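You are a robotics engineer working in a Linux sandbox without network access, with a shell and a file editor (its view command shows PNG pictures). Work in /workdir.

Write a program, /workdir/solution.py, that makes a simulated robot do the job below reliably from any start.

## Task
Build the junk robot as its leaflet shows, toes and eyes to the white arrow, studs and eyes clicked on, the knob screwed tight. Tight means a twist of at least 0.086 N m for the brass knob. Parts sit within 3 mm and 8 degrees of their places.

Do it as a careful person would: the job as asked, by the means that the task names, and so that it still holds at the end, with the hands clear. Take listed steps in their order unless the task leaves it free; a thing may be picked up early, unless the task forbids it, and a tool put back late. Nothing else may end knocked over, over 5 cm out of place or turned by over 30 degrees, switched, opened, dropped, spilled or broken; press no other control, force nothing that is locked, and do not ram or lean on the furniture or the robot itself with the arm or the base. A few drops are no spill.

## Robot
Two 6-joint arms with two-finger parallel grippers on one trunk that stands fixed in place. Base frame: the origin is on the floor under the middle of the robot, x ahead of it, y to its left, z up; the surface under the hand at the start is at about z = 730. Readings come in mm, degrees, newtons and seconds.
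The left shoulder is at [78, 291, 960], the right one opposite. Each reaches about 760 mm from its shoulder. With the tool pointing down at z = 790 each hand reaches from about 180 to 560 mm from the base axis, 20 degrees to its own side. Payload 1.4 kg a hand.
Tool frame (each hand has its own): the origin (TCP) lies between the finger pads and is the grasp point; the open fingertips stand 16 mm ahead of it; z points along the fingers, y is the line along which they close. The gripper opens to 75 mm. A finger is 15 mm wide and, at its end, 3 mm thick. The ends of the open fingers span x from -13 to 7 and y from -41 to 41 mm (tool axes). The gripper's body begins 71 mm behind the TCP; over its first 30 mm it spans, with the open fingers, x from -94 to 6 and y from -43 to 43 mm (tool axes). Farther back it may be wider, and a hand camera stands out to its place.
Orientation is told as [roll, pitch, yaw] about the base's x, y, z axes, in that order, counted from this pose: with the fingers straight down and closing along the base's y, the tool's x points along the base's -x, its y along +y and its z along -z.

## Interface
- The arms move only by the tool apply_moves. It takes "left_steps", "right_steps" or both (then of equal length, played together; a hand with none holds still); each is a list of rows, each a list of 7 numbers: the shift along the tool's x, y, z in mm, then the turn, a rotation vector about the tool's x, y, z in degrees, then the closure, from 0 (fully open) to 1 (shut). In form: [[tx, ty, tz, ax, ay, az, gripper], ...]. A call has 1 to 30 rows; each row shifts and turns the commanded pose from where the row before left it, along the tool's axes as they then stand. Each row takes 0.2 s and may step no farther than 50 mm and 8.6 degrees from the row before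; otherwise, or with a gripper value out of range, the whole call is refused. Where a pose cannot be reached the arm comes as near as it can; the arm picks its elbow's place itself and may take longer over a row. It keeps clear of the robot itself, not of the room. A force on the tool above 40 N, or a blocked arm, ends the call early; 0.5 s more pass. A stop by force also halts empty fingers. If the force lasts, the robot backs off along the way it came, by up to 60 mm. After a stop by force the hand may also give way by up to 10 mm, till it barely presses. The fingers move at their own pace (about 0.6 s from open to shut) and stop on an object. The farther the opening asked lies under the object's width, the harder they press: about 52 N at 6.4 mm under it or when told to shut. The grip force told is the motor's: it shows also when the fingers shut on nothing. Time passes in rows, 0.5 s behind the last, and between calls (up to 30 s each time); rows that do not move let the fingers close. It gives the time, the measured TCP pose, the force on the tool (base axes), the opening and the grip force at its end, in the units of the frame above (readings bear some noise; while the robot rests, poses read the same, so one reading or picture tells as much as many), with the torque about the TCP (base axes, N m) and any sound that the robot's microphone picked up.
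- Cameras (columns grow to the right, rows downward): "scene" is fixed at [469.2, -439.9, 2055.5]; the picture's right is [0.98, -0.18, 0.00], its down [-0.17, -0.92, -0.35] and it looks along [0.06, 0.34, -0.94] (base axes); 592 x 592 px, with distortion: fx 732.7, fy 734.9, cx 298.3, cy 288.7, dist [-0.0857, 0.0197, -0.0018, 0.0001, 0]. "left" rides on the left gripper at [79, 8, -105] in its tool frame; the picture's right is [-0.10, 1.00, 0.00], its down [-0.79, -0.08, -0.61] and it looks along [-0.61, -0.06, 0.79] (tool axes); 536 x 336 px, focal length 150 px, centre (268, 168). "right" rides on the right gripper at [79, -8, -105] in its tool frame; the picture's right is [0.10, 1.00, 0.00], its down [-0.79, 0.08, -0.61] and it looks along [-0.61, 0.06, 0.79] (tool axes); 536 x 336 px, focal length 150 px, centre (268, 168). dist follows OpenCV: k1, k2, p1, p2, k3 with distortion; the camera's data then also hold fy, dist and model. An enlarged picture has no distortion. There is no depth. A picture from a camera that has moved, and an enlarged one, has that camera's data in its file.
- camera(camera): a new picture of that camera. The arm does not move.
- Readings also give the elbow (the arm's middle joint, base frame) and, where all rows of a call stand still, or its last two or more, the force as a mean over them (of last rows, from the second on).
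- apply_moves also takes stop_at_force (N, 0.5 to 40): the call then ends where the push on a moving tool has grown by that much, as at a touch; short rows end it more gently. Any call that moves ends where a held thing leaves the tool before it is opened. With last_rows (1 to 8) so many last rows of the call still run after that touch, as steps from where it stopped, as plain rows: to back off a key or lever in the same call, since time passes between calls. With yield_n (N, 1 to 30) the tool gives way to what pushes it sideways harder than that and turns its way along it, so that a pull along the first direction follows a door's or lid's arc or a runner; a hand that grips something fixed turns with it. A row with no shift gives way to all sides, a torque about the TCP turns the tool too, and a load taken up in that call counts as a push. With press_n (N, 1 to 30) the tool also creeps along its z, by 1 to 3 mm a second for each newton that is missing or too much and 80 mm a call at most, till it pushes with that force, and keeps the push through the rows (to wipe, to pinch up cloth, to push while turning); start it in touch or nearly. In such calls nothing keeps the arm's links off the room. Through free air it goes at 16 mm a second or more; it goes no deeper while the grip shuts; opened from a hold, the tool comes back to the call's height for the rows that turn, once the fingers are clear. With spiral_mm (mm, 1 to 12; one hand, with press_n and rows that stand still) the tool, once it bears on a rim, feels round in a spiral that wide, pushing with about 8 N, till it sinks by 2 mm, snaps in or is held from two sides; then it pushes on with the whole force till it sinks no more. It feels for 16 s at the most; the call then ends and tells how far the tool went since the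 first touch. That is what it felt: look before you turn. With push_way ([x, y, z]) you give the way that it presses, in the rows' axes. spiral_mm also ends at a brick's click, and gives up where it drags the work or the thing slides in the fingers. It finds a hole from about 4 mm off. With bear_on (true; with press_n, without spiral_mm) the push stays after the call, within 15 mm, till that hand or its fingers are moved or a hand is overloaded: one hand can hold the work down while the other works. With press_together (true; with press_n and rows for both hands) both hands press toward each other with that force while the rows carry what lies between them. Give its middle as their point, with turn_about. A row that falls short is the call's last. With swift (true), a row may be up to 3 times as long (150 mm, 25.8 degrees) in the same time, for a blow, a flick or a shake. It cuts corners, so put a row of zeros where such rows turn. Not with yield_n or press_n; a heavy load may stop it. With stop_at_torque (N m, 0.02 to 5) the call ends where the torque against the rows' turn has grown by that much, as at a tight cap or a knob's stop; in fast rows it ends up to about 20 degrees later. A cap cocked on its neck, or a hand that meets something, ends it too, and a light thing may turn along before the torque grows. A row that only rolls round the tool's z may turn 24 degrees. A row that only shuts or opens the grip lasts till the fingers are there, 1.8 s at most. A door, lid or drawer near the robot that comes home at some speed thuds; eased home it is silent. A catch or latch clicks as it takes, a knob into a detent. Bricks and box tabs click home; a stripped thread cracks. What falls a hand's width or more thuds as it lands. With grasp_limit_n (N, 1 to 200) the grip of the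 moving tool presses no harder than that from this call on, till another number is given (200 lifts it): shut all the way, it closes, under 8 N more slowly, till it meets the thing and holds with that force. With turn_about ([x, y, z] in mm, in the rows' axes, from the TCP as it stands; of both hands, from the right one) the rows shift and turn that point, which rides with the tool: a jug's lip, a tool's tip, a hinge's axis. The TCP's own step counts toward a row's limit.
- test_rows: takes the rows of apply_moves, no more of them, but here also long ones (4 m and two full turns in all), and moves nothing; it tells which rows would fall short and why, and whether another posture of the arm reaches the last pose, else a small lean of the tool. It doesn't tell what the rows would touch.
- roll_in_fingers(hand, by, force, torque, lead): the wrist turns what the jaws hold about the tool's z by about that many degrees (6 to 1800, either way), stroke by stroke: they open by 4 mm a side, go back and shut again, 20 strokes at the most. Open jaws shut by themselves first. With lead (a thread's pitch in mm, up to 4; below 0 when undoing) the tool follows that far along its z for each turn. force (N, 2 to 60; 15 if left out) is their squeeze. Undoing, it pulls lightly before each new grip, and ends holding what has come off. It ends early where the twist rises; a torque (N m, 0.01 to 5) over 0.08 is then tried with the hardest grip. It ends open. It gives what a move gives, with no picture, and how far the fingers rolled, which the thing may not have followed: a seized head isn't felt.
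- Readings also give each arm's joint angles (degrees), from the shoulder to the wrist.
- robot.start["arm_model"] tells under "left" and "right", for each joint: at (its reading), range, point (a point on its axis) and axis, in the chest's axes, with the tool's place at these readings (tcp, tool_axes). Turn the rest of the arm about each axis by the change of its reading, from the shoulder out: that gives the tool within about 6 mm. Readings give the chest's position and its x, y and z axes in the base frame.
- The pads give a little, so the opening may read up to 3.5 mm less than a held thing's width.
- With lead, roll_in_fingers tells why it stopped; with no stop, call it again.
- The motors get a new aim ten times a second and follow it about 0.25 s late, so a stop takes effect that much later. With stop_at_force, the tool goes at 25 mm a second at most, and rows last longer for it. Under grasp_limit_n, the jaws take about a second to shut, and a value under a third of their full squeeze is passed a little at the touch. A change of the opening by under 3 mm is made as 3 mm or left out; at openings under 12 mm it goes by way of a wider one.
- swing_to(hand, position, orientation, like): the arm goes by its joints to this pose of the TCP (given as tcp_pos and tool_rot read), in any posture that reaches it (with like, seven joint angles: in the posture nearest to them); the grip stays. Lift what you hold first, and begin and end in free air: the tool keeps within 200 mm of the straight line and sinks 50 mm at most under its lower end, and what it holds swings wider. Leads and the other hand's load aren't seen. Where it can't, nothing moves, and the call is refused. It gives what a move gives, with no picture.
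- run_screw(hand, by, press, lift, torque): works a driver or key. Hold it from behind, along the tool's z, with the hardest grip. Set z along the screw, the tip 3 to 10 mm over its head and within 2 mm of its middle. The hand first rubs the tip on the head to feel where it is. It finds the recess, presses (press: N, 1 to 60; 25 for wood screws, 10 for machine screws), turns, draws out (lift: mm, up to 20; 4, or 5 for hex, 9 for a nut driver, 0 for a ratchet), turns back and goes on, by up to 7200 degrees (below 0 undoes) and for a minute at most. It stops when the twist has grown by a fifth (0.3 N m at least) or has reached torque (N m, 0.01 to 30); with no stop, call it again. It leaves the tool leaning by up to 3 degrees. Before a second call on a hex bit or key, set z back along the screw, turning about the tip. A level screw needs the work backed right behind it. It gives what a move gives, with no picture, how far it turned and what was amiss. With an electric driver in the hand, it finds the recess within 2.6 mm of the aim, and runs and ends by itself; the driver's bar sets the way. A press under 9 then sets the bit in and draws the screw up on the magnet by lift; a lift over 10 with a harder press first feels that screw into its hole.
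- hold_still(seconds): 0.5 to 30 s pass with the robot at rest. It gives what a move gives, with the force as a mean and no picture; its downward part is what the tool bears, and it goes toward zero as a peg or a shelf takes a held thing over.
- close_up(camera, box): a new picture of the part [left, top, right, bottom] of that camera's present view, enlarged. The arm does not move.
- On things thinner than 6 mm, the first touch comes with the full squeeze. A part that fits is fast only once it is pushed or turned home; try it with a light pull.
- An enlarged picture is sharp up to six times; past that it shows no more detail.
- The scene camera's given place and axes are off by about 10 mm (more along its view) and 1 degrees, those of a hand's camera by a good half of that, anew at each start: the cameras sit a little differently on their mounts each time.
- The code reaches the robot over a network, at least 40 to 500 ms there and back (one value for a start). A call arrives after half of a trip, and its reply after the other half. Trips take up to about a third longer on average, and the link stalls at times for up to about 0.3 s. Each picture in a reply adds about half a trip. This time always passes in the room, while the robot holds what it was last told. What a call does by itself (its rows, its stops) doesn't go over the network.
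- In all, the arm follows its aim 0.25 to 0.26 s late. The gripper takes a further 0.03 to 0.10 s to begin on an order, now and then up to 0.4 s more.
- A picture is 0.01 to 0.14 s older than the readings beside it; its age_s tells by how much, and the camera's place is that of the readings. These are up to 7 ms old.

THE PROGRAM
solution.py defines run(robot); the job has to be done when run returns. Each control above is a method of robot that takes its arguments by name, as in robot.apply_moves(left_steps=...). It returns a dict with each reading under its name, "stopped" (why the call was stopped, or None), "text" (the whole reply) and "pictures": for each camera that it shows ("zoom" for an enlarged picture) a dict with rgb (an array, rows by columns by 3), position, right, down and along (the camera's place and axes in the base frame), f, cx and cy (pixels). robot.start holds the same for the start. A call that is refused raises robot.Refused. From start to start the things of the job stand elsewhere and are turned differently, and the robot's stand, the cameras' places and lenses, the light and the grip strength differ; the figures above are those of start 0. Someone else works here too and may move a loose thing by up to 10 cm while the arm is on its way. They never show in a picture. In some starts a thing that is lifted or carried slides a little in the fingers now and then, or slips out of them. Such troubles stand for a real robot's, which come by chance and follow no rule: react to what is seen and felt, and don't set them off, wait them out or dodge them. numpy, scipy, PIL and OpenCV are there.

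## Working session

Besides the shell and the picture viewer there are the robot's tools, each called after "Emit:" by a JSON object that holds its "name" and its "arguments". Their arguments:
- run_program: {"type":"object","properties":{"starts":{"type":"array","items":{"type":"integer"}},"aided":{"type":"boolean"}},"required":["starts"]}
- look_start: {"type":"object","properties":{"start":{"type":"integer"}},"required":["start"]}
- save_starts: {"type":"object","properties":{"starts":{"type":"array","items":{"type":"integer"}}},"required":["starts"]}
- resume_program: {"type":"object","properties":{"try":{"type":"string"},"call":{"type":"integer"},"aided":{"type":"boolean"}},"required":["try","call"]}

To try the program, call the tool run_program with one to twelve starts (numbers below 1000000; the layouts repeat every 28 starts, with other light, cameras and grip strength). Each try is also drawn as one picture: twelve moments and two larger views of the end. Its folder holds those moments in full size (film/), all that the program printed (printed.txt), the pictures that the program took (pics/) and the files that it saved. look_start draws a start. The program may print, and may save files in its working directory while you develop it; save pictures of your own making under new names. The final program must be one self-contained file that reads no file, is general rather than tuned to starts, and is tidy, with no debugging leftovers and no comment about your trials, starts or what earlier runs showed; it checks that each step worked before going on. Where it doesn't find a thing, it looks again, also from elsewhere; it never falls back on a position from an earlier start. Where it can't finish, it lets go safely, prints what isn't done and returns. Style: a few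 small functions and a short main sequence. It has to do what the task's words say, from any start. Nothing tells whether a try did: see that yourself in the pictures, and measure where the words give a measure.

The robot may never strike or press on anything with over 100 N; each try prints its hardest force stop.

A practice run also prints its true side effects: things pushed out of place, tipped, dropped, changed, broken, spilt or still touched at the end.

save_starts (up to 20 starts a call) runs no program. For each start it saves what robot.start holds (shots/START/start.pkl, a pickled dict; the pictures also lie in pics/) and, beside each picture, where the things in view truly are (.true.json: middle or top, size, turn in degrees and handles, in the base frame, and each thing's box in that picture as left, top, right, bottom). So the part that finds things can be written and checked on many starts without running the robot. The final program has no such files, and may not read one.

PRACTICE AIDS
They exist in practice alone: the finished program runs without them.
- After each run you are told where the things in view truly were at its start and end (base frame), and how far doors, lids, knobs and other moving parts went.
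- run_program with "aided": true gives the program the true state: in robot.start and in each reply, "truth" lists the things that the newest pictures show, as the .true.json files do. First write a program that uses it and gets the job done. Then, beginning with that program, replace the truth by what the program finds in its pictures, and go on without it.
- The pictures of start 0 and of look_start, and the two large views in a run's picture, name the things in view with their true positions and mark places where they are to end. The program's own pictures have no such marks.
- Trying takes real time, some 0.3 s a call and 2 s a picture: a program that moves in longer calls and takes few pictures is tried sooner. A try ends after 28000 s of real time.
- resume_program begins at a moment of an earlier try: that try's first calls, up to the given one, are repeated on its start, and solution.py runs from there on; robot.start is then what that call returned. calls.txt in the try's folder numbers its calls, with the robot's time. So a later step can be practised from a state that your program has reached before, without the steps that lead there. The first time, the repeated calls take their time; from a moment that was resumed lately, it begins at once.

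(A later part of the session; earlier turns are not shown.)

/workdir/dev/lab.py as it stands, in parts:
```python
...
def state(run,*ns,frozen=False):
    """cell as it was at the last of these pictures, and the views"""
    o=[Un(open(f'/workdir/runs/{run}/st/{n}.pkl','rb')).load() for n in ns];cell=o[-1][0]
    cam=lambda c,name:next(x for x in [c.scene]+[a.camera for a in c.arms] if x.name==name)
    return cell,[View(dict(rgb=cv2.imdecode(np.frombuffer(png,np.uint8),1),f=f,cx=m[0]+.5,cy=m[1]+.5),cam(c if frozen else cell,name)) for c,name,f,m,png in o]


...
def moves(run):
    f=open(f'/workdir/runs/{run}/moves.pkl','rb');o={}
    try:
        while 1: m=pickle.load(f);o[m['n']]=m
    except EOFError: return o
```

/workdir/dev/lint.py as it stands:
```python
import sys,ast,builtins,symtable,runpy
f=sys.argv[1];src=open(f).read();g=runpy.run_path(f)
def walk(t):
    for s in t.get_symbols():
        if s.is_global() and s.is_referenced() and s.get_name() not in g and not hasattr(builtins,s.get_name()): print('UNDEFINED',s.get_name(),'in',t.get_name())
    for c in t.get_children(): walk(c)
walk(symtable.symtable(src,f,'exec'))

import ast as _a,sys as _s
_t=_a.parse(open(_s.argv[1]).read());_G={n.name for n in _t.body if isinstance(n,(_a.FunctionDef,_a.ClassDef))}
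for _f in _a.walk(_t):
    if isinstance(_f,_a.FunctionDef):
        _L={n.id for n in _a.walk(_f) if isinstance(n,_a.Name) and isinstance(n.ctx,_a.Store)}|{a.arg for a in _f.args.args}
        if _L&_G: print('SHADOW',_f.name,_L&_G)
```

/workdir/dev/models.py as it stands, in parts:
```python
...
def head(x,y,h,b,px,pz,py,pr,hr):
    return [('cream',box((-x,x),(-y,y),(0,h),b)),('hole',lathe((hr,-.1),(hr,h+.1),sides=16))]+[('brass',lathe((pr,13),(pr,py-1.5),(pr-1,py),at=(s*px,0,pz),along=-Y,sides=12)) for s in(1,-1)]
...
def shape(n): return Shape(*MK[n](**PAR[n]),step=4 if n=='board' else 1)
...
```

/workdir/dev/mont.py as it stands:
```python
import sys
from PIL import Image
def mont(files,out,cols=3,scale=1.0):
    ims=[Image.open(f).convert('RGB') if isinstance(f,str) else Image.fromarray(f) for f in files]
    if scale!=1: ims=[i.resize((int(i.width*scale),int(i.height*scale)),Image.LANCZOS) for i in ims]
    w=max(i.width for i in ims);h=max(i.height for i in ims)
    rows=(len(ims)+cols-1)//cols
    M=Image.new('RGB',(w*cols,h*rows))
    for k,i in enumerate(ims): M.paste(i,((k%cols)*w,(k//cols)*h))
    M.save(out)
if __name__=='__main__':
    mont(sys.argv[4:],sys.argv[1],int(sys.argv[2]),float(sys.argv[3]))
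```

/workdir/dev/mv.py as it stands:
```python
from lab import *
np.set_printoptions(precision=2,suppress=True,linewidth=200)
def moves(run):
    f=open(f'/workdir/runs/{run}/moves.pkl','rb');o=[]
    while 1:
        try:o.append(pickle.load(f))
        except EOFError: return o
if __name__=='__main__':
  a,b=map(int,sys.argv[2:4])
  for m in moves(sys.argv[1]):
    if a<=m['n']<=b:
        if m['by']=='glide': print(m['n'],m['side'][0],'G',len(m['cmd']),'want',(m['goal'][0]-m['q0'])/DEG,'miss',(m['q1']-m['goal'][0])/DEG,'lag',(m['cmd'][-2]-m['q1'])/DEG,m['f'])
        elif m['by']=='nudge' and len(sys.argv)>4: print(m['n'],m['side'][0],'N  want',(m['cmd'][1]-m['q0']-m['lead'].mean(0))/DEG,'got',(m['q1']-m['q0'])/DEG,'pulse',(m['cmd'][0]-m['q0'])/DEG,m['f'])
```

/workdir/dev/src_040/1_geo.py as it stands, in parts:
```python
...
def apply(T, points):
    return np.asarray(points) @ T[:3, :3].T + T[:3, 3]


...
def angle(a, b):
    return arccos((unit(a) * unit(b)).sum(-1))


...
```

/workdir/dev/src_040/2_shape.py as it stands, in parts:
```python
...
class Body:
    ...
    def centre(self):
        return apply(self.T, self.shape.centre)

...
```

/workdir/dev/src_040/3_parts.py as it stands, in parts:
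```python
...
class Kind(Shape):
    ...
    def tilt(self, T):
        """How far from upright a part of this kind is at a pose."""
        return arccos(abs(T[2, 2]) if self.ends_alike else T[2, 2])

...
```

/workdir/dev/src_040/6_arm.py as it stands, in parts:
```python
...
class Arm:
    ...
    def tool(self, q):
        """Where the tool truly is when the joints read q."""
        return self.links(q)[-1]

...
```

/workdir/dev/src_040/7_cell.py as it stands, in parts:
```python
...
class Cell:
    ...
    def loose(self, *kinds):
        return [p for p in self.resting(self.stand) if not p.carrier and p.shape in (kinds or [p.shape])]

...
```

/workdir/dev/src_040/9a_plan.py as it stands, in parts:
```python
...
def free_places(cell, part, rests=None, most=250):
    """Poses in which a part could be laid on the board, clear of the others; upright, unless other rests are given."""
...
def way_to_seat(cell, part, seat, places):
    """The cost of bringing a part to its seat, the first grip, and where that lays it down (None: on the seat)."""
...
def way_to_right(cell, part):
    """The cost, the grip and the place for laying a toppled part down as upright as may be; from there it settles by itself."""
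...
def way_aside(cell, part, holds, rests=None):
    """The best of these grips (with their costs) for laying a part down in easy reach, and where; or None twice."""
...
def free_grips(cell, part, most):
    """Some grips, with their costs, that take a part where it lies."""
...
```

View /tmp/m.png

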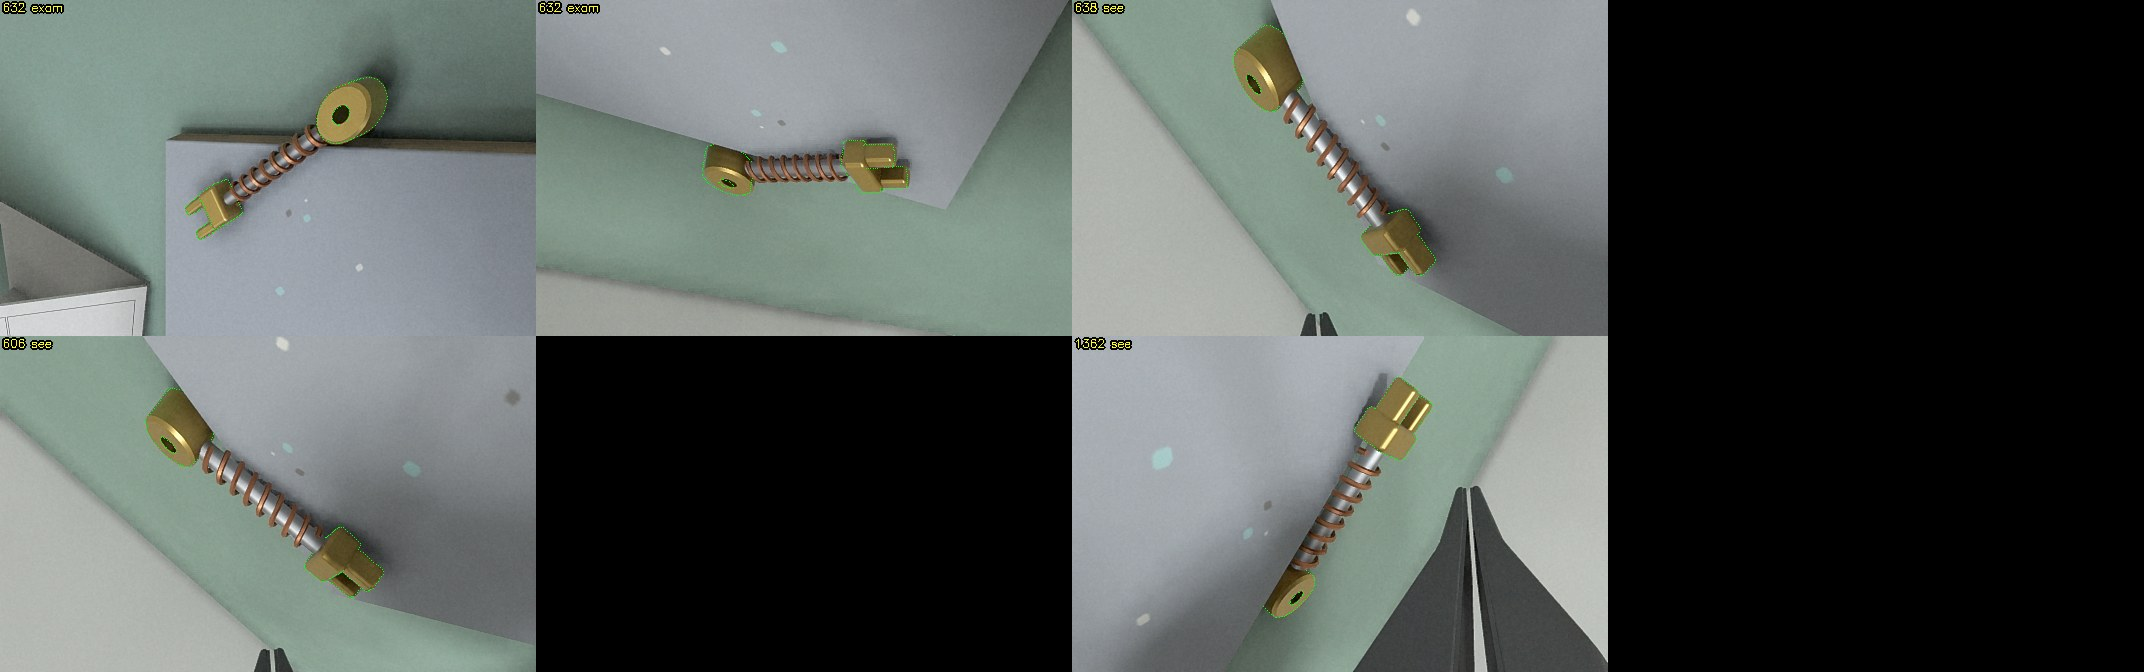

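```bash
cd /workdir/dev; cat > t_eye2.py <<'E'
from t_plan import *
def near(run,n):
    while not os.path.exists(f'../runs/{run}/st/{n}.pkl'): n+=1
    return state(run,n)[0]
def show(cell,seat,part,plan):
    c,g,T=plan
    return f'{c:.1f}'+('' if g is None else f'[{g.arm.side[0]}{angle(g.local[:3,2],-Z)/DEG:.0f}'+('' if T is None else f'>{part.shape.tilt(T)/DEG:.0f}')+']')
if __name__=='__main__':
  for n in (1149,1196,1244,1283,1345,1441,1489):
    cell=near('040_start200',n);seat=next(s for s in cell.seats if not s.part);part=cell.loose(EYEBALL)[0]
    for a in cell.arms: a.mishaps=[]
    t0=time.process_time();o=[show(cell,seat,part,way_to_seat(cell,part,seat,[])),show(cell,seat,part,way_to_seat(cell,part,seat,free_places(cell,part))),show(cell,seat,part,way_to_right(cell,part))]
    side=part.T[:3,:3] if abs(part.T[2,2])<.1 else rot(Y*np.pi/2)
    t1=time.process_time()
    for k in range(2): o.append(show(cell,seat,part,way_to_seat(cell,part,seat,free_places(cell,part,[EYE,side,side],400))))
    h=free_grips(cell,part,12)
    print(n,part.centre.round(),round(part.shape.tilt(part.T)/DEG),part.regrips,*o,len(h),h and [way_aside(cell,part,h,r)[0] is not None for r in(None,[part.T[:3,:3]])],'cpu %.1f %.1f'%(t1-t0,time.process_time()-t1),flush=True)
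E
python3 t_eye2.py; grep -vE "trim|  marks|  tried" ../runs/040_start200/log.txt | awk -F'[# ]' '$2>=1057 && $2<=1150' | cut -c1-150 | tail -22
```

```text
1149 [218.  97. 739.] 86 0 9.0 9.0 9.0 4.9[r90>86] 5.1[r90>86] 9 [False, True] cpu 2.6 3.1
1196 [299.  59. 747.] 180 1 9.0 9.0 4.8[l157>105] 9.0 9.0 12 [False, True] cpu 1.4 1.4
1244 [470. -32. 750.] 88 2 3.8[r83] 3.8[r83] 9.0 3.8[r83] 3.8[r83] 12 [False, True] cpu 1.9 2.8
1283 [320.  42. 752.] 89 3 2.9[r83] 2.9[r83] 3.3[l60>15] 2.9[r83] 2.9[r83] 12 [False, True] cpu 2.2 2.8
1345 [324.  91. 751.] 88 4 2.9[r83] 2.9[r83] 3.3[r68>15] 2.9[r83] 2.9[r83] 12 [False, True] cpu 3.0 3.1
1441 [324.  63. 747.] 180 6 9.0 9.0 4.8[l150>105] 9.0 9.0 12 [False, True] cpu 1.4 5.9
1489 [362. 403. 751.] 89 7 9.0 9.0 3.3[l60>15] 4.7[l112>89] 4.4[l112>89] 12 [False, True] cpu 3.2 3.4
#1075   gap 17.8 19 [-1.   0.4  0. ]
#1077   hold 0.42 [-2.57  1.4   3.65 -1.17 -1.05  0.25]
#1077   mounting 2.49 0
#1083   hold 0.35 [-1.88  0.17  2.19 -0.82  3.61 -0.11]
#1087   work 0.4 [0.05 0.82 9.7 ] [ 0.2  0.5 -0.4] [-0.2 -0.4 -0.1]
#1100   work 0.44 [-2.22 -0.13  6.72] [ 0.36  0.91 -0.02] [ 0.4  0.1 -0.4]
#1103   work 0.48 [ 0.22  0.2  -4.68] [-0.09 -0.25 -2.13] [-1.1 -0.3 -1.2]
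#1103   lean -0.09
#1112   sees 0.61 0.69 [ 0.09  0.09 -0.05  0.04  0.06 -0.36]
#1114   sees 0.67 0.68 [-0.04  0.13  0.06  0.   -0.01  0.4 ]
#1117 SOUND heard: snap
#1117   pinch right 0.53 45.2
#1119 == ckpt clock 1803 cpu 228 real 2078
#1119 ==== seat 15 eye
#1121   plan 9.0
#1121 take eye left lean 120.0 [218.69  97.55 741.5 ]
#1129   sees 0.38 0.44 [-1.11 -0.55 -2.15 -2.01  1.9   1.21]
#1131   sees 0.34 0.43 [ 0.31  0.35 -0.34 -0.34  0.3  -0.57]
#1133 SOUND left hand out of reach, approached as far as the arm can: row 1 (row 1: the arm would meet the robot's body; short by 13.0 mm and 1.0 degr
#1135 !! Trying again: the left arm falls short
#1148   plan 9.0
#1148 take eye right lean -90.0 [217.94  97.31 739.31]
```

```bash
cd /workdir/dev; grep -E "thud|pop" ../runs/040_start*/log.txt; L(){ echo "--- $1"; grep -vE "trim|  marks|  tried" ../runs/040_start$1/log.txt | awk -F'[# ]' -v a=$2 -v b=$3 '$2>=a && $2<=b' | cut -c1-140; }; L 192 1075 1215; L 188 700 715; L 188 815 870;  L 188 1275 1345
```

```text
../runs/040_start188/log.txt:#1004 SOUND heard: pop
../runs/040_start192/log.txt:#1092 SOUND heard: thud
--- 192
#1076   work 0.47 [ 0.09 -0.93 12.08] [-0.63 -0.64  1.04] [-2.4 -2.1  0.9]
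#1086   work 0.49 [ 1.49 -0.16 12.41] [-0.79 -0.79  0.86] [1.6 0.1 0. ]
#1089   work 0.4 [-0.07  0.2  -5.25] [-0.67 -0.64  3.69] [0.8 0.7 0.5]
#1089   lean -0.27
#1092 SOUND heard: thud
#1098   sees 0.36 0.66 [ 0.01  0.04  0.04  0.02 -0.01  9.14]
#1100   sees 0.62 0.55 [ 0.07  0.06 -0.32 -0.    0.02  1.7 ]
#1105   pinch right 0.44 42.0
#1112   seat 0.02 [ 0.   -0.01  0.5 ] [ 0.01  0.47 -0.08]
#1117   seat 0.02 [-0.19 -0.17  2.6 ] [ 1.05 -0.05  0.28]
#1122   seat 0.04 [ 0.39 -0.03  2.44] [0.78 1.05 0.12]
#1132 found eye 0.51 [509.68 212.09 751.5 ] 90.0 False
#1140 examined eye 0.53 [510.03 212.1  750.52] [ 0.35  0.01 -0.98]
#1140 !! Trying again: the eye does not show on its peg
#1155   plan 1.83
#1155 take eye right lean 52.5 [416.98 -74.3  747.45]
#1161   sees 0.55 0.3 [ 0.42  1.12  0.   -0.    0.    0.43]
#1163   sees 0.53 0.27 [-0.42 -0.04  0.    0.   -0.   -0.04]
#1165   gap 17.8 19 [-0.6 -0.8 -0.5]
#1167   hold 0.5 [ 0.39  0.07 -0.21 -0.06  1.4  -0.25]
#1167   mounting 1.21 0
#1171   hold 0.59 [ 0.24  0.01 -0.35 -0.14  0.32 -0.09]
#1175   work 0.43 [-0.12 -6.81 19.61] [-0.24 -0.39  0.67] [ 2.   1.7 -1.4]
#1178   work 0.43 [-2.15 -0.02 17.58] [-0.24 -0.39  1.48] [1.3 1.2 0. ]
#1181   work 0.53 [ 0.79  0.07 -1.71] [-0.18 -0.29  2.63] [ 1.3 -0.2 -0.9]
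#1184   work 0.53 [ 0.48  0.14 -2.68] [-0.12 -0.21  1.99] [-1.1 -1.   0.2]
#1187   work 0.39 [-0.68  0.59 -5.75] [0.11 0.18 3.18] [ 0.  -0.4 -0.2]
#1187   lean 3.25
#1190   work 0.45 [-0.62  1.09 -5.45] [-0.29 -0.5   2.27] [ 0.   0.2 -0.2]
#1190   lean 1.58
#1193   work 0.46 [-0.23  0.83 -5.28] [-0.32 -0.53  2.41] [ 0.7  0.9 -1. ]
#1193   lean 1.57
#1196   work 0.43 [-0.21  0.93 -5.07] [-0.35 -0.59  2.46] [ 1.3 -0.1 -0.6]
#1196   lean 1.61
#1199   work 0.46 [-0.24  0.81 -4.75] [-0.31 -0.51  2.61] [ 1.   1.9 -0.3]
#1209   sees 0.64 0.59 [ 0.13  0.    0.25  0.01 -0.01 -0.69]
#1211   sees 0.67 0.6 [ 0.06  0.01  0.18 -0.03 -0.03 -0.24]
#1215 SOUND heard: snap
#1215   pinch right 0.5 45.1
--- 188
#709   work 0.58 [ 1.84  0.72 15.42] [-0.32 -1.26 -0.  ] [ 1.1 -0.2 -0.4]
#713   hold 0.0 [-0. -0.  0. -0.  0. -0.]
#713 !! Trying again: the shoulder stud has slipped
--- 188
#815   work 0.43 [-0.06  1.26 10.14] [ 1.06 -0.07  0.  ] [-0.1 -0.6 -0.7]
#819   hold 0.31 [-2.15  0.09  4.51 -1.31  2.24  0.67]
#819   work 0.34 [0.61 3.72 1.03] [ 3.42 -2.04  0.  ] [-0.1 -0.6  0. ]
#822   work 0.39 [ 0.4   3.46 10.62] [ 3.65 -2.24  0.  ] [ 0.7 -0.6 -0.6]
#826   hold 0.35 [ 1.21 -0.04 -1.43  0.28  6.7  -0.97]
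#826   work 0.39 [ 5.45  6.69 15.38] [ 2.49 -4.04  0.  ] [-0.7 -2.5 -0.5]
#830   hold 0.33 [ 0.61  0.61  0.6  -0.68 11.22  0.91]
#830   work 0.4 [ 0.25  0.87 13.84] [1.6  2.98 0.  ] [-0.1  0.  -1. ]
#834   hold 0.37 [ 0.51  0.73  0.53  0.39  9.01 -1.04]
#834   work 0.41 [ 1.08  1.95 11.84] [-3.8  -1.56 -0.  ] [ 0.4  0.2 -0.5]
#838   hold 0.35 [ 0.51  0.68  0.42 -1.83  9.49  2.49]
#838   work 0.41 [-1.26 -3.   11.26] [-2.08  5.28 -0.  ] [-0.9 -1.6 -1.3]
#847   hold 0.34 [ 0.83  1.04 -1.27 -0.5   5.64  0.94]
#847   work 0.39 [ 1.14  4.53 11.75] [ 2.5  -0.89  0.  ] [-0.2 -1.1 -0.8]
#854   hold 0.29 [-2.17  0.41  4.52  0.81  1.88 -0.91]
#854   work 0.39 [-0.02 -2.14  8.63] [-2.74  1.61 -0.  ] [ 0.   1.  -0.3]
#860   hold 0.33 [-3.85  0.66  6.17  0.06 -3.08  0.19]
#860   work 0.33 [-0.14  0.47  1.39] [-1.85  1.25 -0.  ] [-2.2 -2.7 -0.6]
#864   hold 0.33 [ 1.43 -0.47 -1.72 -1.62  4.33  2.08]
#864   work 0.34 [ 0.26 -0.96  0.92] [-1.87  6.44 -0.  ] [-1.3 -0.4  1. ]
#867   work 0.36 [ 1.26 -0.35  0.72] [-1.1   6.37  0.  ] [-0.1  0.2  0.3]
#868 !! Trying again: the shoulder stud does not go onto its peg
--- 188
#1323 !! Trying again: the collar cog does not show on its peg
```

```bash
cd /workdir/dev; L(){ echo "--- $1"; grep -vE "trim|  marks|  tried" ../runs/040_start$1/log.txt | awk -F'[# ]' -v a=$2 -v b=$3 '$2>=a && $2<=b' | cut -c1-140; }; L 188 955 1020;  L 188 1195 1400;  python3 mv.py 040_start192 1087 1093 | cut -c1-220; ls ../runs/040_start188/ov | awk '$0>"1225" && $0<"1275"' | tr '\n' ' '
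```

```text
--- 188
#962 examined shoulder stud 0.6 [380.54 328.8  750.37] [-0.75 -1.56  0.92]
#962   plan 1.97
#962 take shoulder stud left lean 75.0 [380.54 328.8  750.37]
#967   sees 0.64 0.88 [-0.21  0.08  0.04  0.01 -0.86 -0.02]
#969   sees 0.61 0.86 [ 0.23 -0.12  0.1   0.38 -0.03  0.05]
#974   gap 13.9 15 [ 0.8  0.  -0.3]
#976   hold 0.56 [-0.53 -0.06 -0.81  0.01  0.11  0.21]
#976   mounting 1.81 0
#982   hold 0.58 [-0.18 -0.01  0.2   0.1   0.43 -0.2 ]
#986   work 0.55 [ 1.7  -1.16  7.52] [0.51 0.62 0.  ] [ 0.8 -0.3 -0.3]
#990   work 0.55 [0.1  2.15 7.38] [0.46 0.84 0.  ] [0.1 0.6 0.1]
#993   work 0.58 [ 1.8  -1.38  7.09] [0.43 0.92 0.  ] [-1.   0.8 -0.7]
#996   work 0.56 [0.74 1.   6.69] [0.6  1.18 0.  ] [ 0.3  0.9 -1.1]
#999   work 0.57 [ 0.83 -0.31  4.6 ] [0.73 1.59 0.  ] [-0.4 -0.6 -0.1]
#1002   work 0.51 [-0.41 -0.19 -4.72] [1.76 2.85 0.  ] [-0.8 -0.8 -0.1]
#1003 SOUND heard: snap
#1004 SOUND heard: pop
#1005 == ckpt clock 1632 cpu 254 real 2112
#1005 ==== seat 9 red cog
#1007   best turn 0.69 0.0
#1007   plan 0.82
#1007 take red cog left lean 30.0 [512.84 -48.16 748.1 ]
#1014   sees 0.59 0.85 [-0.31 -0.08 -0.   -0.   -0.   -0.16]
#1016   sees 0.59 0.84 [-0.16 -0.08 -0.   -0.   -0.    0.06]
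#1020   gap 14.6 16 [-0.7 -0.7 -0.2]
--- 188
#1195   sees 0.76 0.65 [-0.9  -1.28  0.    0.   -0.   -0.71]
#1196   plan 0.44
#1196 take collar cog left lean 37.5 [531.87   8.53 748.1 ]
#1203   sees 0.6 0.72 [-0.39 -0.08 -0.   -0.   -0.   -0.09]
#1205   sees 0.59 0.74 [-0.37 -0.32 -0.    0.   -0.    0.03]
#1212   gap 14.6 16 [-0.6  0.1  0.9]
#1214   hold 0.56 [-0.66 -0.2   0.26  0.14  0.02 -0.35]
#1214   mounting 0.14 0
#1219   hold 0.54 [-0.03 -0.01  0.04 -0.03  0.04 -0.06]
#1223   work 0.52 [-0.56 -0.71 13.1 ] [0.42 0.44 0.  ] [-0.1  0.7 -0.4]
#1228   work 0.46 [-1.15 -0.28 13.92] [0.53 0.44 0.  ] [ 0.9 -1.2  0.2]
#1231   work 0.53 [-0.21 -0.11 -9.57] [2.15 3.01 0.  ] [ 0.2 -0.8 -1.1]
#1234   work 0.51 [  0.16   0.06 -29.38] [-0.25  0.33  0.  ] [ 0.6 -0.2 -0.6]
#1237   work 0.49 [  0.32   0.54 -94.47] [-0.1  -0.19 -0.  ] [0.4 0.2 0.1]
#1245   seat 0.27 [ 0.11  0.46 -0.06] [ 0.58  0.08 -1.69]
#1251   seat 0.04 [ 0.04  0.15 18.46] [-0.1  -0.05  2.3 ]
#1255   seat 0.03 [-0.04 -0.03 16.53] [ 0.13 -0.29 -8.84]
#1323 !! Trying again: the collar cog does not show on its peg
#1348   seat 0.49 [-0.04  0.5  -0.02] [ -0.19  -0.03 -11.99]
#1348 == ckpt clock 2229 cpu 348 real 2905
#1348 ==== seat 13 spice tin
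#1350   plan 0.58
#1350 take spice tin left lean 30.0 [309.63 135.33 760.1 ]
#1357   sees 0.69 0.89 [-0.    0.16 -0.    0.    0.    0.07]
#1359   sees 0.69 0.88 [ 0.07  0.02  0.    0.    0.   -0.03]
#1362   gap 35.0 36 [-0.8  0.6 -0.4]
#1364   hold 0.63 [ 0.3   0.09 -0.34 -0.28  0.54 -0.13]
#1364   mounting 0.08 0
#1370   hold 0.61 [-0.   -0.02 -0.07  0.1   0.03  0.1 ]
#1374   work 0.6 [ 1.39 -4.   13.41] [-0.9  -0.55 -0.  ] [ 0.1  0.2 -0.9]
#1379   work 0.61 [-0.87  0.32 12.88] [ 0.28 -0.77 -0.  ] [ 0.9 -0.4  0.2]
#1382   work 0.62 [ 0.28  0.43 -7.2 ] [1.62 1.73 0.  ] [0.3 0.1 0.7]
#1385   work 0.62 [ -0.     0.45 -29.74] [0.01 0.39 0.  ] [-0.5 -0.6  0.3]
#1388   work 0.65 [ -0.3    0.63 -80.34] [-0.36 -0.11 -0.  ] [ 0.  -0.4 -0.7]
#1394   seat 0.63 [-0.12  0.37  0.4 ] [ 0.5  -0.82  0.09]
#1394 == ckpt clock 2300 cpu 354 real 3016
#1394 ==== seat 14 eye
#1396   plan 1.2
#1396 take eye left lean 22.5 [581.73 150.7  747.45]
1087 r G 9 want [1.61 0.   0.   0.   0.   0.  ] miss [-0.04 -0.   -0.05  0.08  0.03 -0.03] lag [ 0.64 -0.02 -0.29 -0.22  0.04  0.1 ] [0.8 0.7 0.5]
1092 r G 12 want [-2.72 -4.18  6.57  0.13  2.49 -2.74] miss [ 0.02  0.7   0.04  0.03 -0.12  0.18] lag [-0.55 -2.49  0.79  0.96  1.4  -0.84] [ 0.3  0.6 -0.1]
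1228_work.jpg 1231_work.jpg 1234_work.jpg 1237_work.jpg 1240_hand.jpg 1244_hand.jpg 1245_seat.jpg 1247_hand.jpg 1250_hand.jpg 1251_seat.jpg 1252_hand.jpg 1254_hand.jpg 1255_seat.jpg 1272_hand.jpg 
```

```bash
cd /workdir/dev; grep -E "SOUND heard" ../runs/0[23]*_start*/log.txt | grep -v "snap$" | cut -c1-120; cat > t_.py <<'E'
from t_plan import *
np.set_printoptions(precision=2,suppress=True,linewidth=200)
M=moves('040_start188')
for n in range(1000,1006):
    if n in M: m=M[n];print(n,m['by'],len(m['cmd']),(m['q1']-m['q0'])/DEG,m['f'],m['o'])
print([n for n in M if 995<n<1010])
M=moves('040_start192');cell,_=state('040_start192',1089);arm=cell.arms[1]
for n in range(1087,1094):
    if n in M: m=M[n];print(n,m['by'],len(m['cmd']),(m['q1']-m['q0'])/DEG,m['f'],m['o'])
H=inv(cell.head.T);print('tool in head',(H@arm.tool(M[1092]['q0'])).round(2),'eye',(H@arm.held.T).round(2))
for q in M[1092]['cmd']: print(apply(H@arm.tool(q),Z*16))
print(apply(H@arm.tool(M[1092]['q0']),Z*16),apply(H@arm.tool(M[1092]['q1']),Z*16))
E
python3 t_.py; sed -n 1002,1007p ../runs/040_start188/calls.txt; ls ../runs/040_start188/ov | tail -22 | tr '\n' ' '; python3 mont.py /tmp/m.png 2 1 ../runs/040_start188/ov/1002_work.jpg ../runs/040_start188/ov/1245_seat.jpg ../runs/040_start188/ov/1348_seat.jpg ../runs/040_start192/ov/1089_work.jpg
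```

```text
../runs/029_start2/log.txt:#1665 SOUND heard: thud
../runs/029_start2/log.txt:#1666 SOUND heard: thud
../runs/029_start4/log.txt:#1667 SOUND heard: thud
../runs/029_start9/log.txt:#5043 SOUND heard: thud
../runs/029_start9/log.txt:#5054 SOUND heard: thud
../runs/030_start15/log.txt:#1058 SOUND heard: thud, thud, thud, thud
../runs/030_start15/log.txt:#1119 SOUND heard: thud, thud
../runs/030_start17/log.txt:#3027 SOUND heard: thud
../runs/030_start19/log.txt:#1622 SOUND heard: thud
../runs/030_start19/log.txt:#1738 SOUND heard: thud
../runs/030_start20/log.txt:#1174 SOUND heard: thud
../runs/030_start20/log.txt:#1175 SOUND heard: thud, thud
../runs/030_start23/log.txt:#1635 SOUND heard: thud, thud
../runs/034_start164/log.txt:#1236 SOUND heard: thud
1000 glide 7 [-0.05  1.2   0.11 -0.11 -0.   -0.01] [-0.8 -0.8 -0.1] {}
1003 push 20 [-0.01  0.55  0.25 -1.22 -0.28 -0.16] [-0.1  0.1  1.5] {}
1004 grip 1 [ 0.01 -0.11  0.06  0.2   0.31  0.08] [ 1.6 -0.1  2. ] {}
1005 glide 14 [ -6.57 -11.92  -0.4   17.73   5.67  -6.62] [-0.3  1.1 -1.1] {}
[997, 1000, 1003, 1004, 1005, 1008]
1087 glide 9 [ 1.57 -0.   -0.05  0.08  0.03 -0.03] [0.8 0.7 0.5] {}
1090 grip 1 [-0.02  0.    0.01  0.    0.02 -0.02] [2.  0.8 0.3] {'grasp_limit_n': 2}
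1091 grip 1 [ 0.04 -0.01  0.05 -0.07 -0.02  0.13] [1.8 0.8 0.1] {}
1092 glide 12 [-2.7  -3.48  6.61  0.16  2.38 -2.56] [ 0.3  0.6 -0.1] {}
1093 grip 1 [ 0.02  0.06 -0.14  0.18  0.07 -0.1 ] [ 1.   0.4 -0.2] {}
tool in head [[ -0.78   0.27   0.56   6.63]
 [  0.58   0.01   0.81 -38.44]
 [  0.21   0.96  -0.17  24.73]
 [  0.     0.     0.     1.  ]] eye [[  0.7    0.71   0.04  12.2 ]
 [  0.02   0.04  -1.   -20.  ]
 [ -0.71   0.7    0.02  23.03]
 [  0.     0.     0.     1.  ]]
[ 14.11 -27.41  30.81]
[  9.02 -33.72  37.67]
[ 11.74 -31.56  32.59]
[  6.95 -37.88  40.36]
[  4.11 -41.92  41.12]
[  1.2  -45.91  41.89]
[  2.25 -43.44  33.13]
[ -3.47 -49.52  39.08]
[ -6.38 -53.49  39.91]
[ -6.38 -53.49  39.91]
[ -6.38 -53.49  39.91]
[ -0.53 -49.48  29.67]
[ 15.59 -25.45  22.08] [ -1.49 -49.56  19.86]
1002 1621.5 s close_up
1003 1627.0 s apply_moves
1004 1628.0 s apply_moves
1005 1631.6 s apply_moves
1006 1632.5 s swing_to
1007 1633.3 s swing_to
1795_see.jpg 1800_see.jpg 1801_hand.jpg 1802_see.jpg 1807_see.jpg 1808_hand.jpg 1809_see.jpg 1814_hand.jpg 1818_hand.jpg 1819_seat.jpg 1824_hand.jpg 1826_hand.jpg 1827_seat.jpg 1834_hand.jpg 1837_hand.jpg 1838_seat.jpg 1841_hand.jpg 1845_hand.jpg 1846_seat.jpg 1850_hand.jpg 1853_hand.jpg 1854_seat.jpg 
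```

View /tmp/m.png

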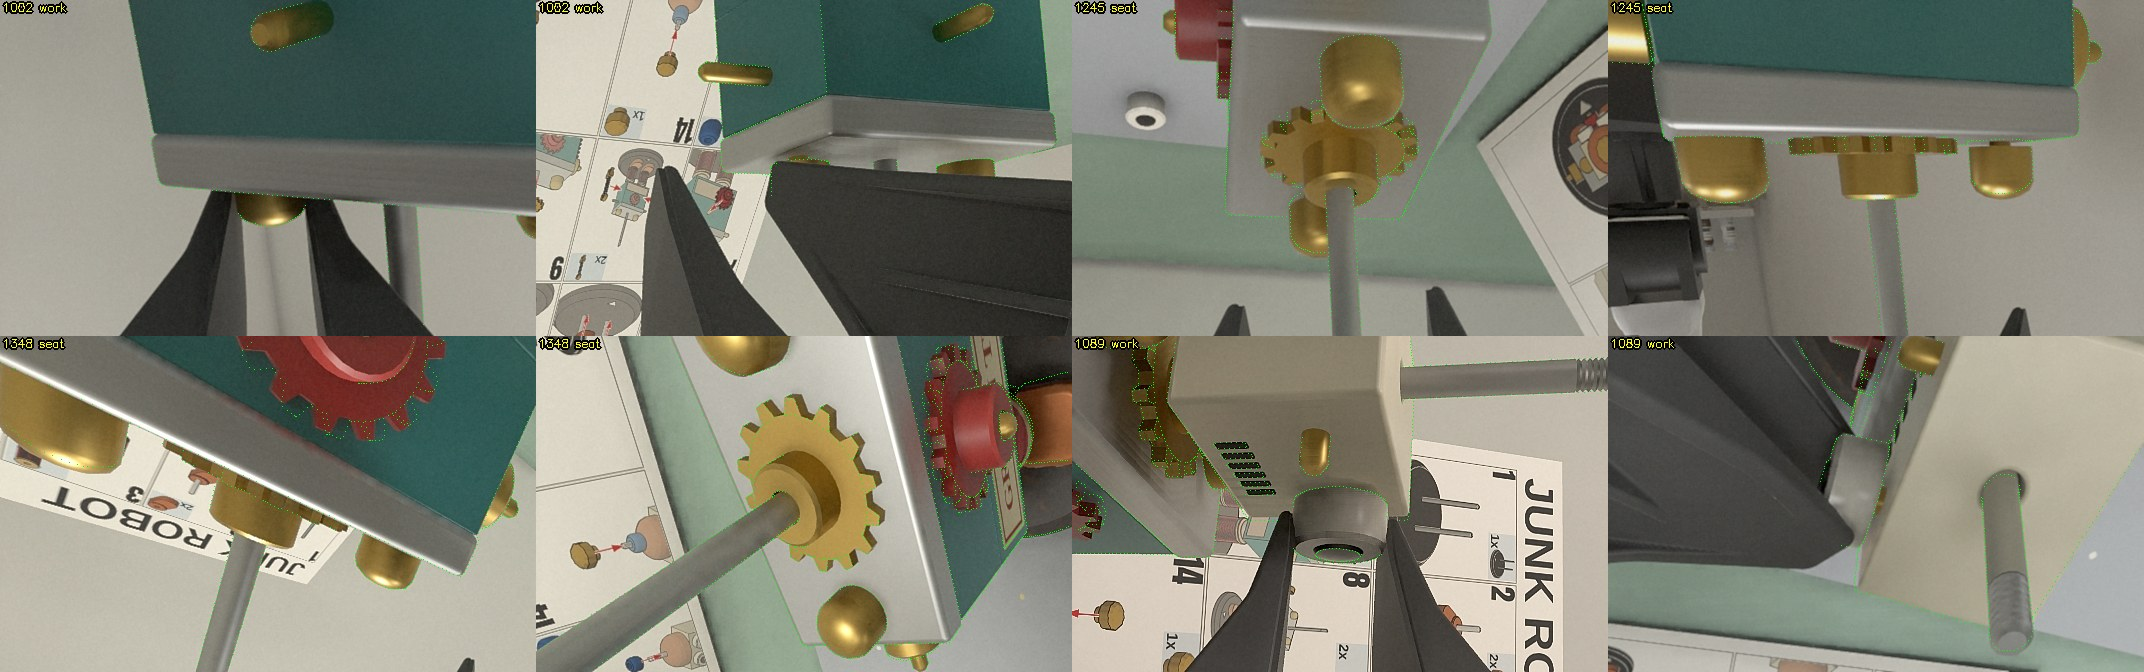

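```bash
cd /workdir/dev; ls; wc -l src/*.py; cat build.sh; cat wrapper.py; cat ed.py
```

```text
__pycache__
aid.py
an1.py
an10.py
an2.py
an3.py
an4.py
an5.py
an6.py
an7.py
an8.py
an9.py
bigmiss.py
build.sh
cl.py
col.py
drift.py
dv.py
e_.py
ed.py
exp1.py
exp2.py
exp3.py
fit0.py
k2.py
kin.py
knobm.py
lab.py
lg.sh
lint.py
main.py
models.py
mont.py
mv.py
plans.sh
plot.py
raw.py
rough.py
seatlog.py
sh_all.py
sh_big.py
sh_finger.py
sh_x.py
show.py
smoke.py
sol_pipeline.py
src
src_029
src_030
src_031
src_034
src_035
src_040
stat_.py
stiff.py
sweep.py
t1.py
t2.py
t3.py
t4.py
t5.py
t_.py
t_board.py
t_esc.py
t_exam.py
t_eye.py
t_eye2.py
t_face.py
t_feas.py
t_find.py
t_flip.py
t_hold.py
t_host.py
t_last.py
t_limb.py
t_lm.py
t_mnt.py
t_plan.py
t_press.py
t_rake.py
t_rest.py
t_shoe.py
t_survey.py
t_turn.py
t_turn2.py
t_work.py
t_yaw.py
topv.py
twistm.py
why.py
wrapper.py
    97 src/1_geo.py
   135 src/2_shape.py
   118 src/3_parts.py
   202 src/4_vision.py
   291 src/6_arm.py
   257 src/7_cell.py
   309 src/8_find.py
   437 src/9a_plan.py
   322 src/9b_skill.py
   387 src/9c_seat.py
    65 src/9d_job.py
  2620 total
#!/bin/bash
cd /workdir/dev; python3 - <<'P'
import glob
open('main.py','w').write('\n\n\n'.join(open(f).read().strip('\n') for f in sorted(glob.glob('src/*.py')))+'\n')
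P
python3 lint.py main.py | grep -v " in top"
import sys; sys.path.insert(0,'/workdir/dev')
import lab
def run(robot): lab.whole(robot,cap=150)
import glob,re
def rep(old,new,count=1):
    hits=[f for f in sorted(glob.glob('/workdir/dev/src/*.py')) if old in open(f).read()]
    assert len(hits)==1,(old,hits)
    s=open(hits[0]).read();assert count==0 or s.count(old)==count,(old,s.count(old));open(hits[0],'w').write(s.replace(old,new))
def func(name,new,cls=False):
    """replace a top-level def/class (or a method) by new text"""
    ind='    ' if cls else ''
    pat=re.compile(r'^'+ind+r'(def|class) '+name+r'\b.*?(?=^(?:'+(r'    \S|' if cls else '')+r'\S)|\Z)',re.S|re.M)
    hits=[f for f in sorted(glob.glob('/workdir/dev/src/*.py')) if pat.search(open(f).read())]
    assert len(hits)==1,(name,hits)
    s=open(hits[0]).read();assert len(pat.findall(s))==1,name
    open(hits[0],'w').write(pat.sub(lambda m:(new.strip('\n')+('\n\n' if cls else '\n\n\n')) if new else '',s))
```

```bash
cd /workdir/dev; cat src/9d_job.py
```

```text
def leaflet(cell):
    """The seats, in the leaflet's order."""
    stand, tin, head = cell.stand, cell.tin, cell.head
    return [*[Seat(kind, stand, (x, 0, z), 98.2 - z) for kind, z in ((SHOE, 16), (REEL, 28), (CHINA, 60)) for x in (-19, 19)],
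            Seat(TIN, stand, (0, 0, 74), 24.2),
            *[Seat(STUD, tin, (x, 0, 70), 7) for x in (-29, 29)],
            Seat(COG, tin, (0, -22, 42), 15, FRONT),
            *[Seat(LIMB, tin, (37 * s, 0, 49), 20, rot(Z * s * np.pi / 2) @ FRONT) for s in (-1, 1)],
            Seat(COLLAR, tin, (0, 0, 70), 94.4), Seat(HEAD, tin, (0, 0, 82), 82.4),
            *[Seat(EYEBALL, head, (x, -18, 23), 7, FRONT) for x in (12.5, -12.5)],
            *[Seat(kind, tin, (0, 0, z), 164.4 - z) for kind, z in ((DOME, 118), (BLUE, 140), (KNOB, 154))]]


def get_ready(cell):
    """Find the board, learn how the cameras and the arms are off, and find the parts."""
    find_board(cell)
    for arm in cell.arms:
        arm.resync()
        measure_mount(arm)
    persist(cell, park)
    align_scene(cell)
    for arm in cell.arms:
        persist(cell, calibrate, arm)
    persist(cell, look_round, [part.shape for part in cell.parts])


def persist(cell, step, *arguments):
    """Try a step until it has worked, shunning the postures in which it failed."""
    for arm in cell.arms:
        arm.mishaps = []
    for _ in range(np.clip(cell.patience, 2, 8)):
        try:
            for arm in cell.arms:
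                arm.resync()
            free_hands(cell)
            return step(cell, *arguments)
        except Exception as trouble:
            print(f"Trying again: {trouble}")
            cell.changed, cell.patience = True, cell.patience - 1
            for arm in cell.arms:
                arm.mishaps.append(arm.q)
    raise Trouble("too many mishaps")


def agenda(seats):
    """The seats in order; those whose parts may have shifted meanwhile come up again."""
    head, knob = next(seat for seat in seats if seat.kind is HEAD), seats[-1]
    return seats[:-3] + [head] + seats[-3:] + [head, knob] * 2 + [seat for seat in seats if seat.kind in (COG, LIMB)]


def run(robot):
    cell = Cell(robot)
    steps = agenda(cell.seats)
    try:
        get_ready(cell)
        while steps:
            persist(cell, mount, steps[0])
            steps.pop(0)
        print("The junk robot is built.")
    except Trouble as trouble:
        print(f"Giving up ({trouble}). Not done:", ", ".join(seat.kind.name for seat in cell.seats if seat in steps))
    with suppress(Trouble):
        persist(cell, park)
```

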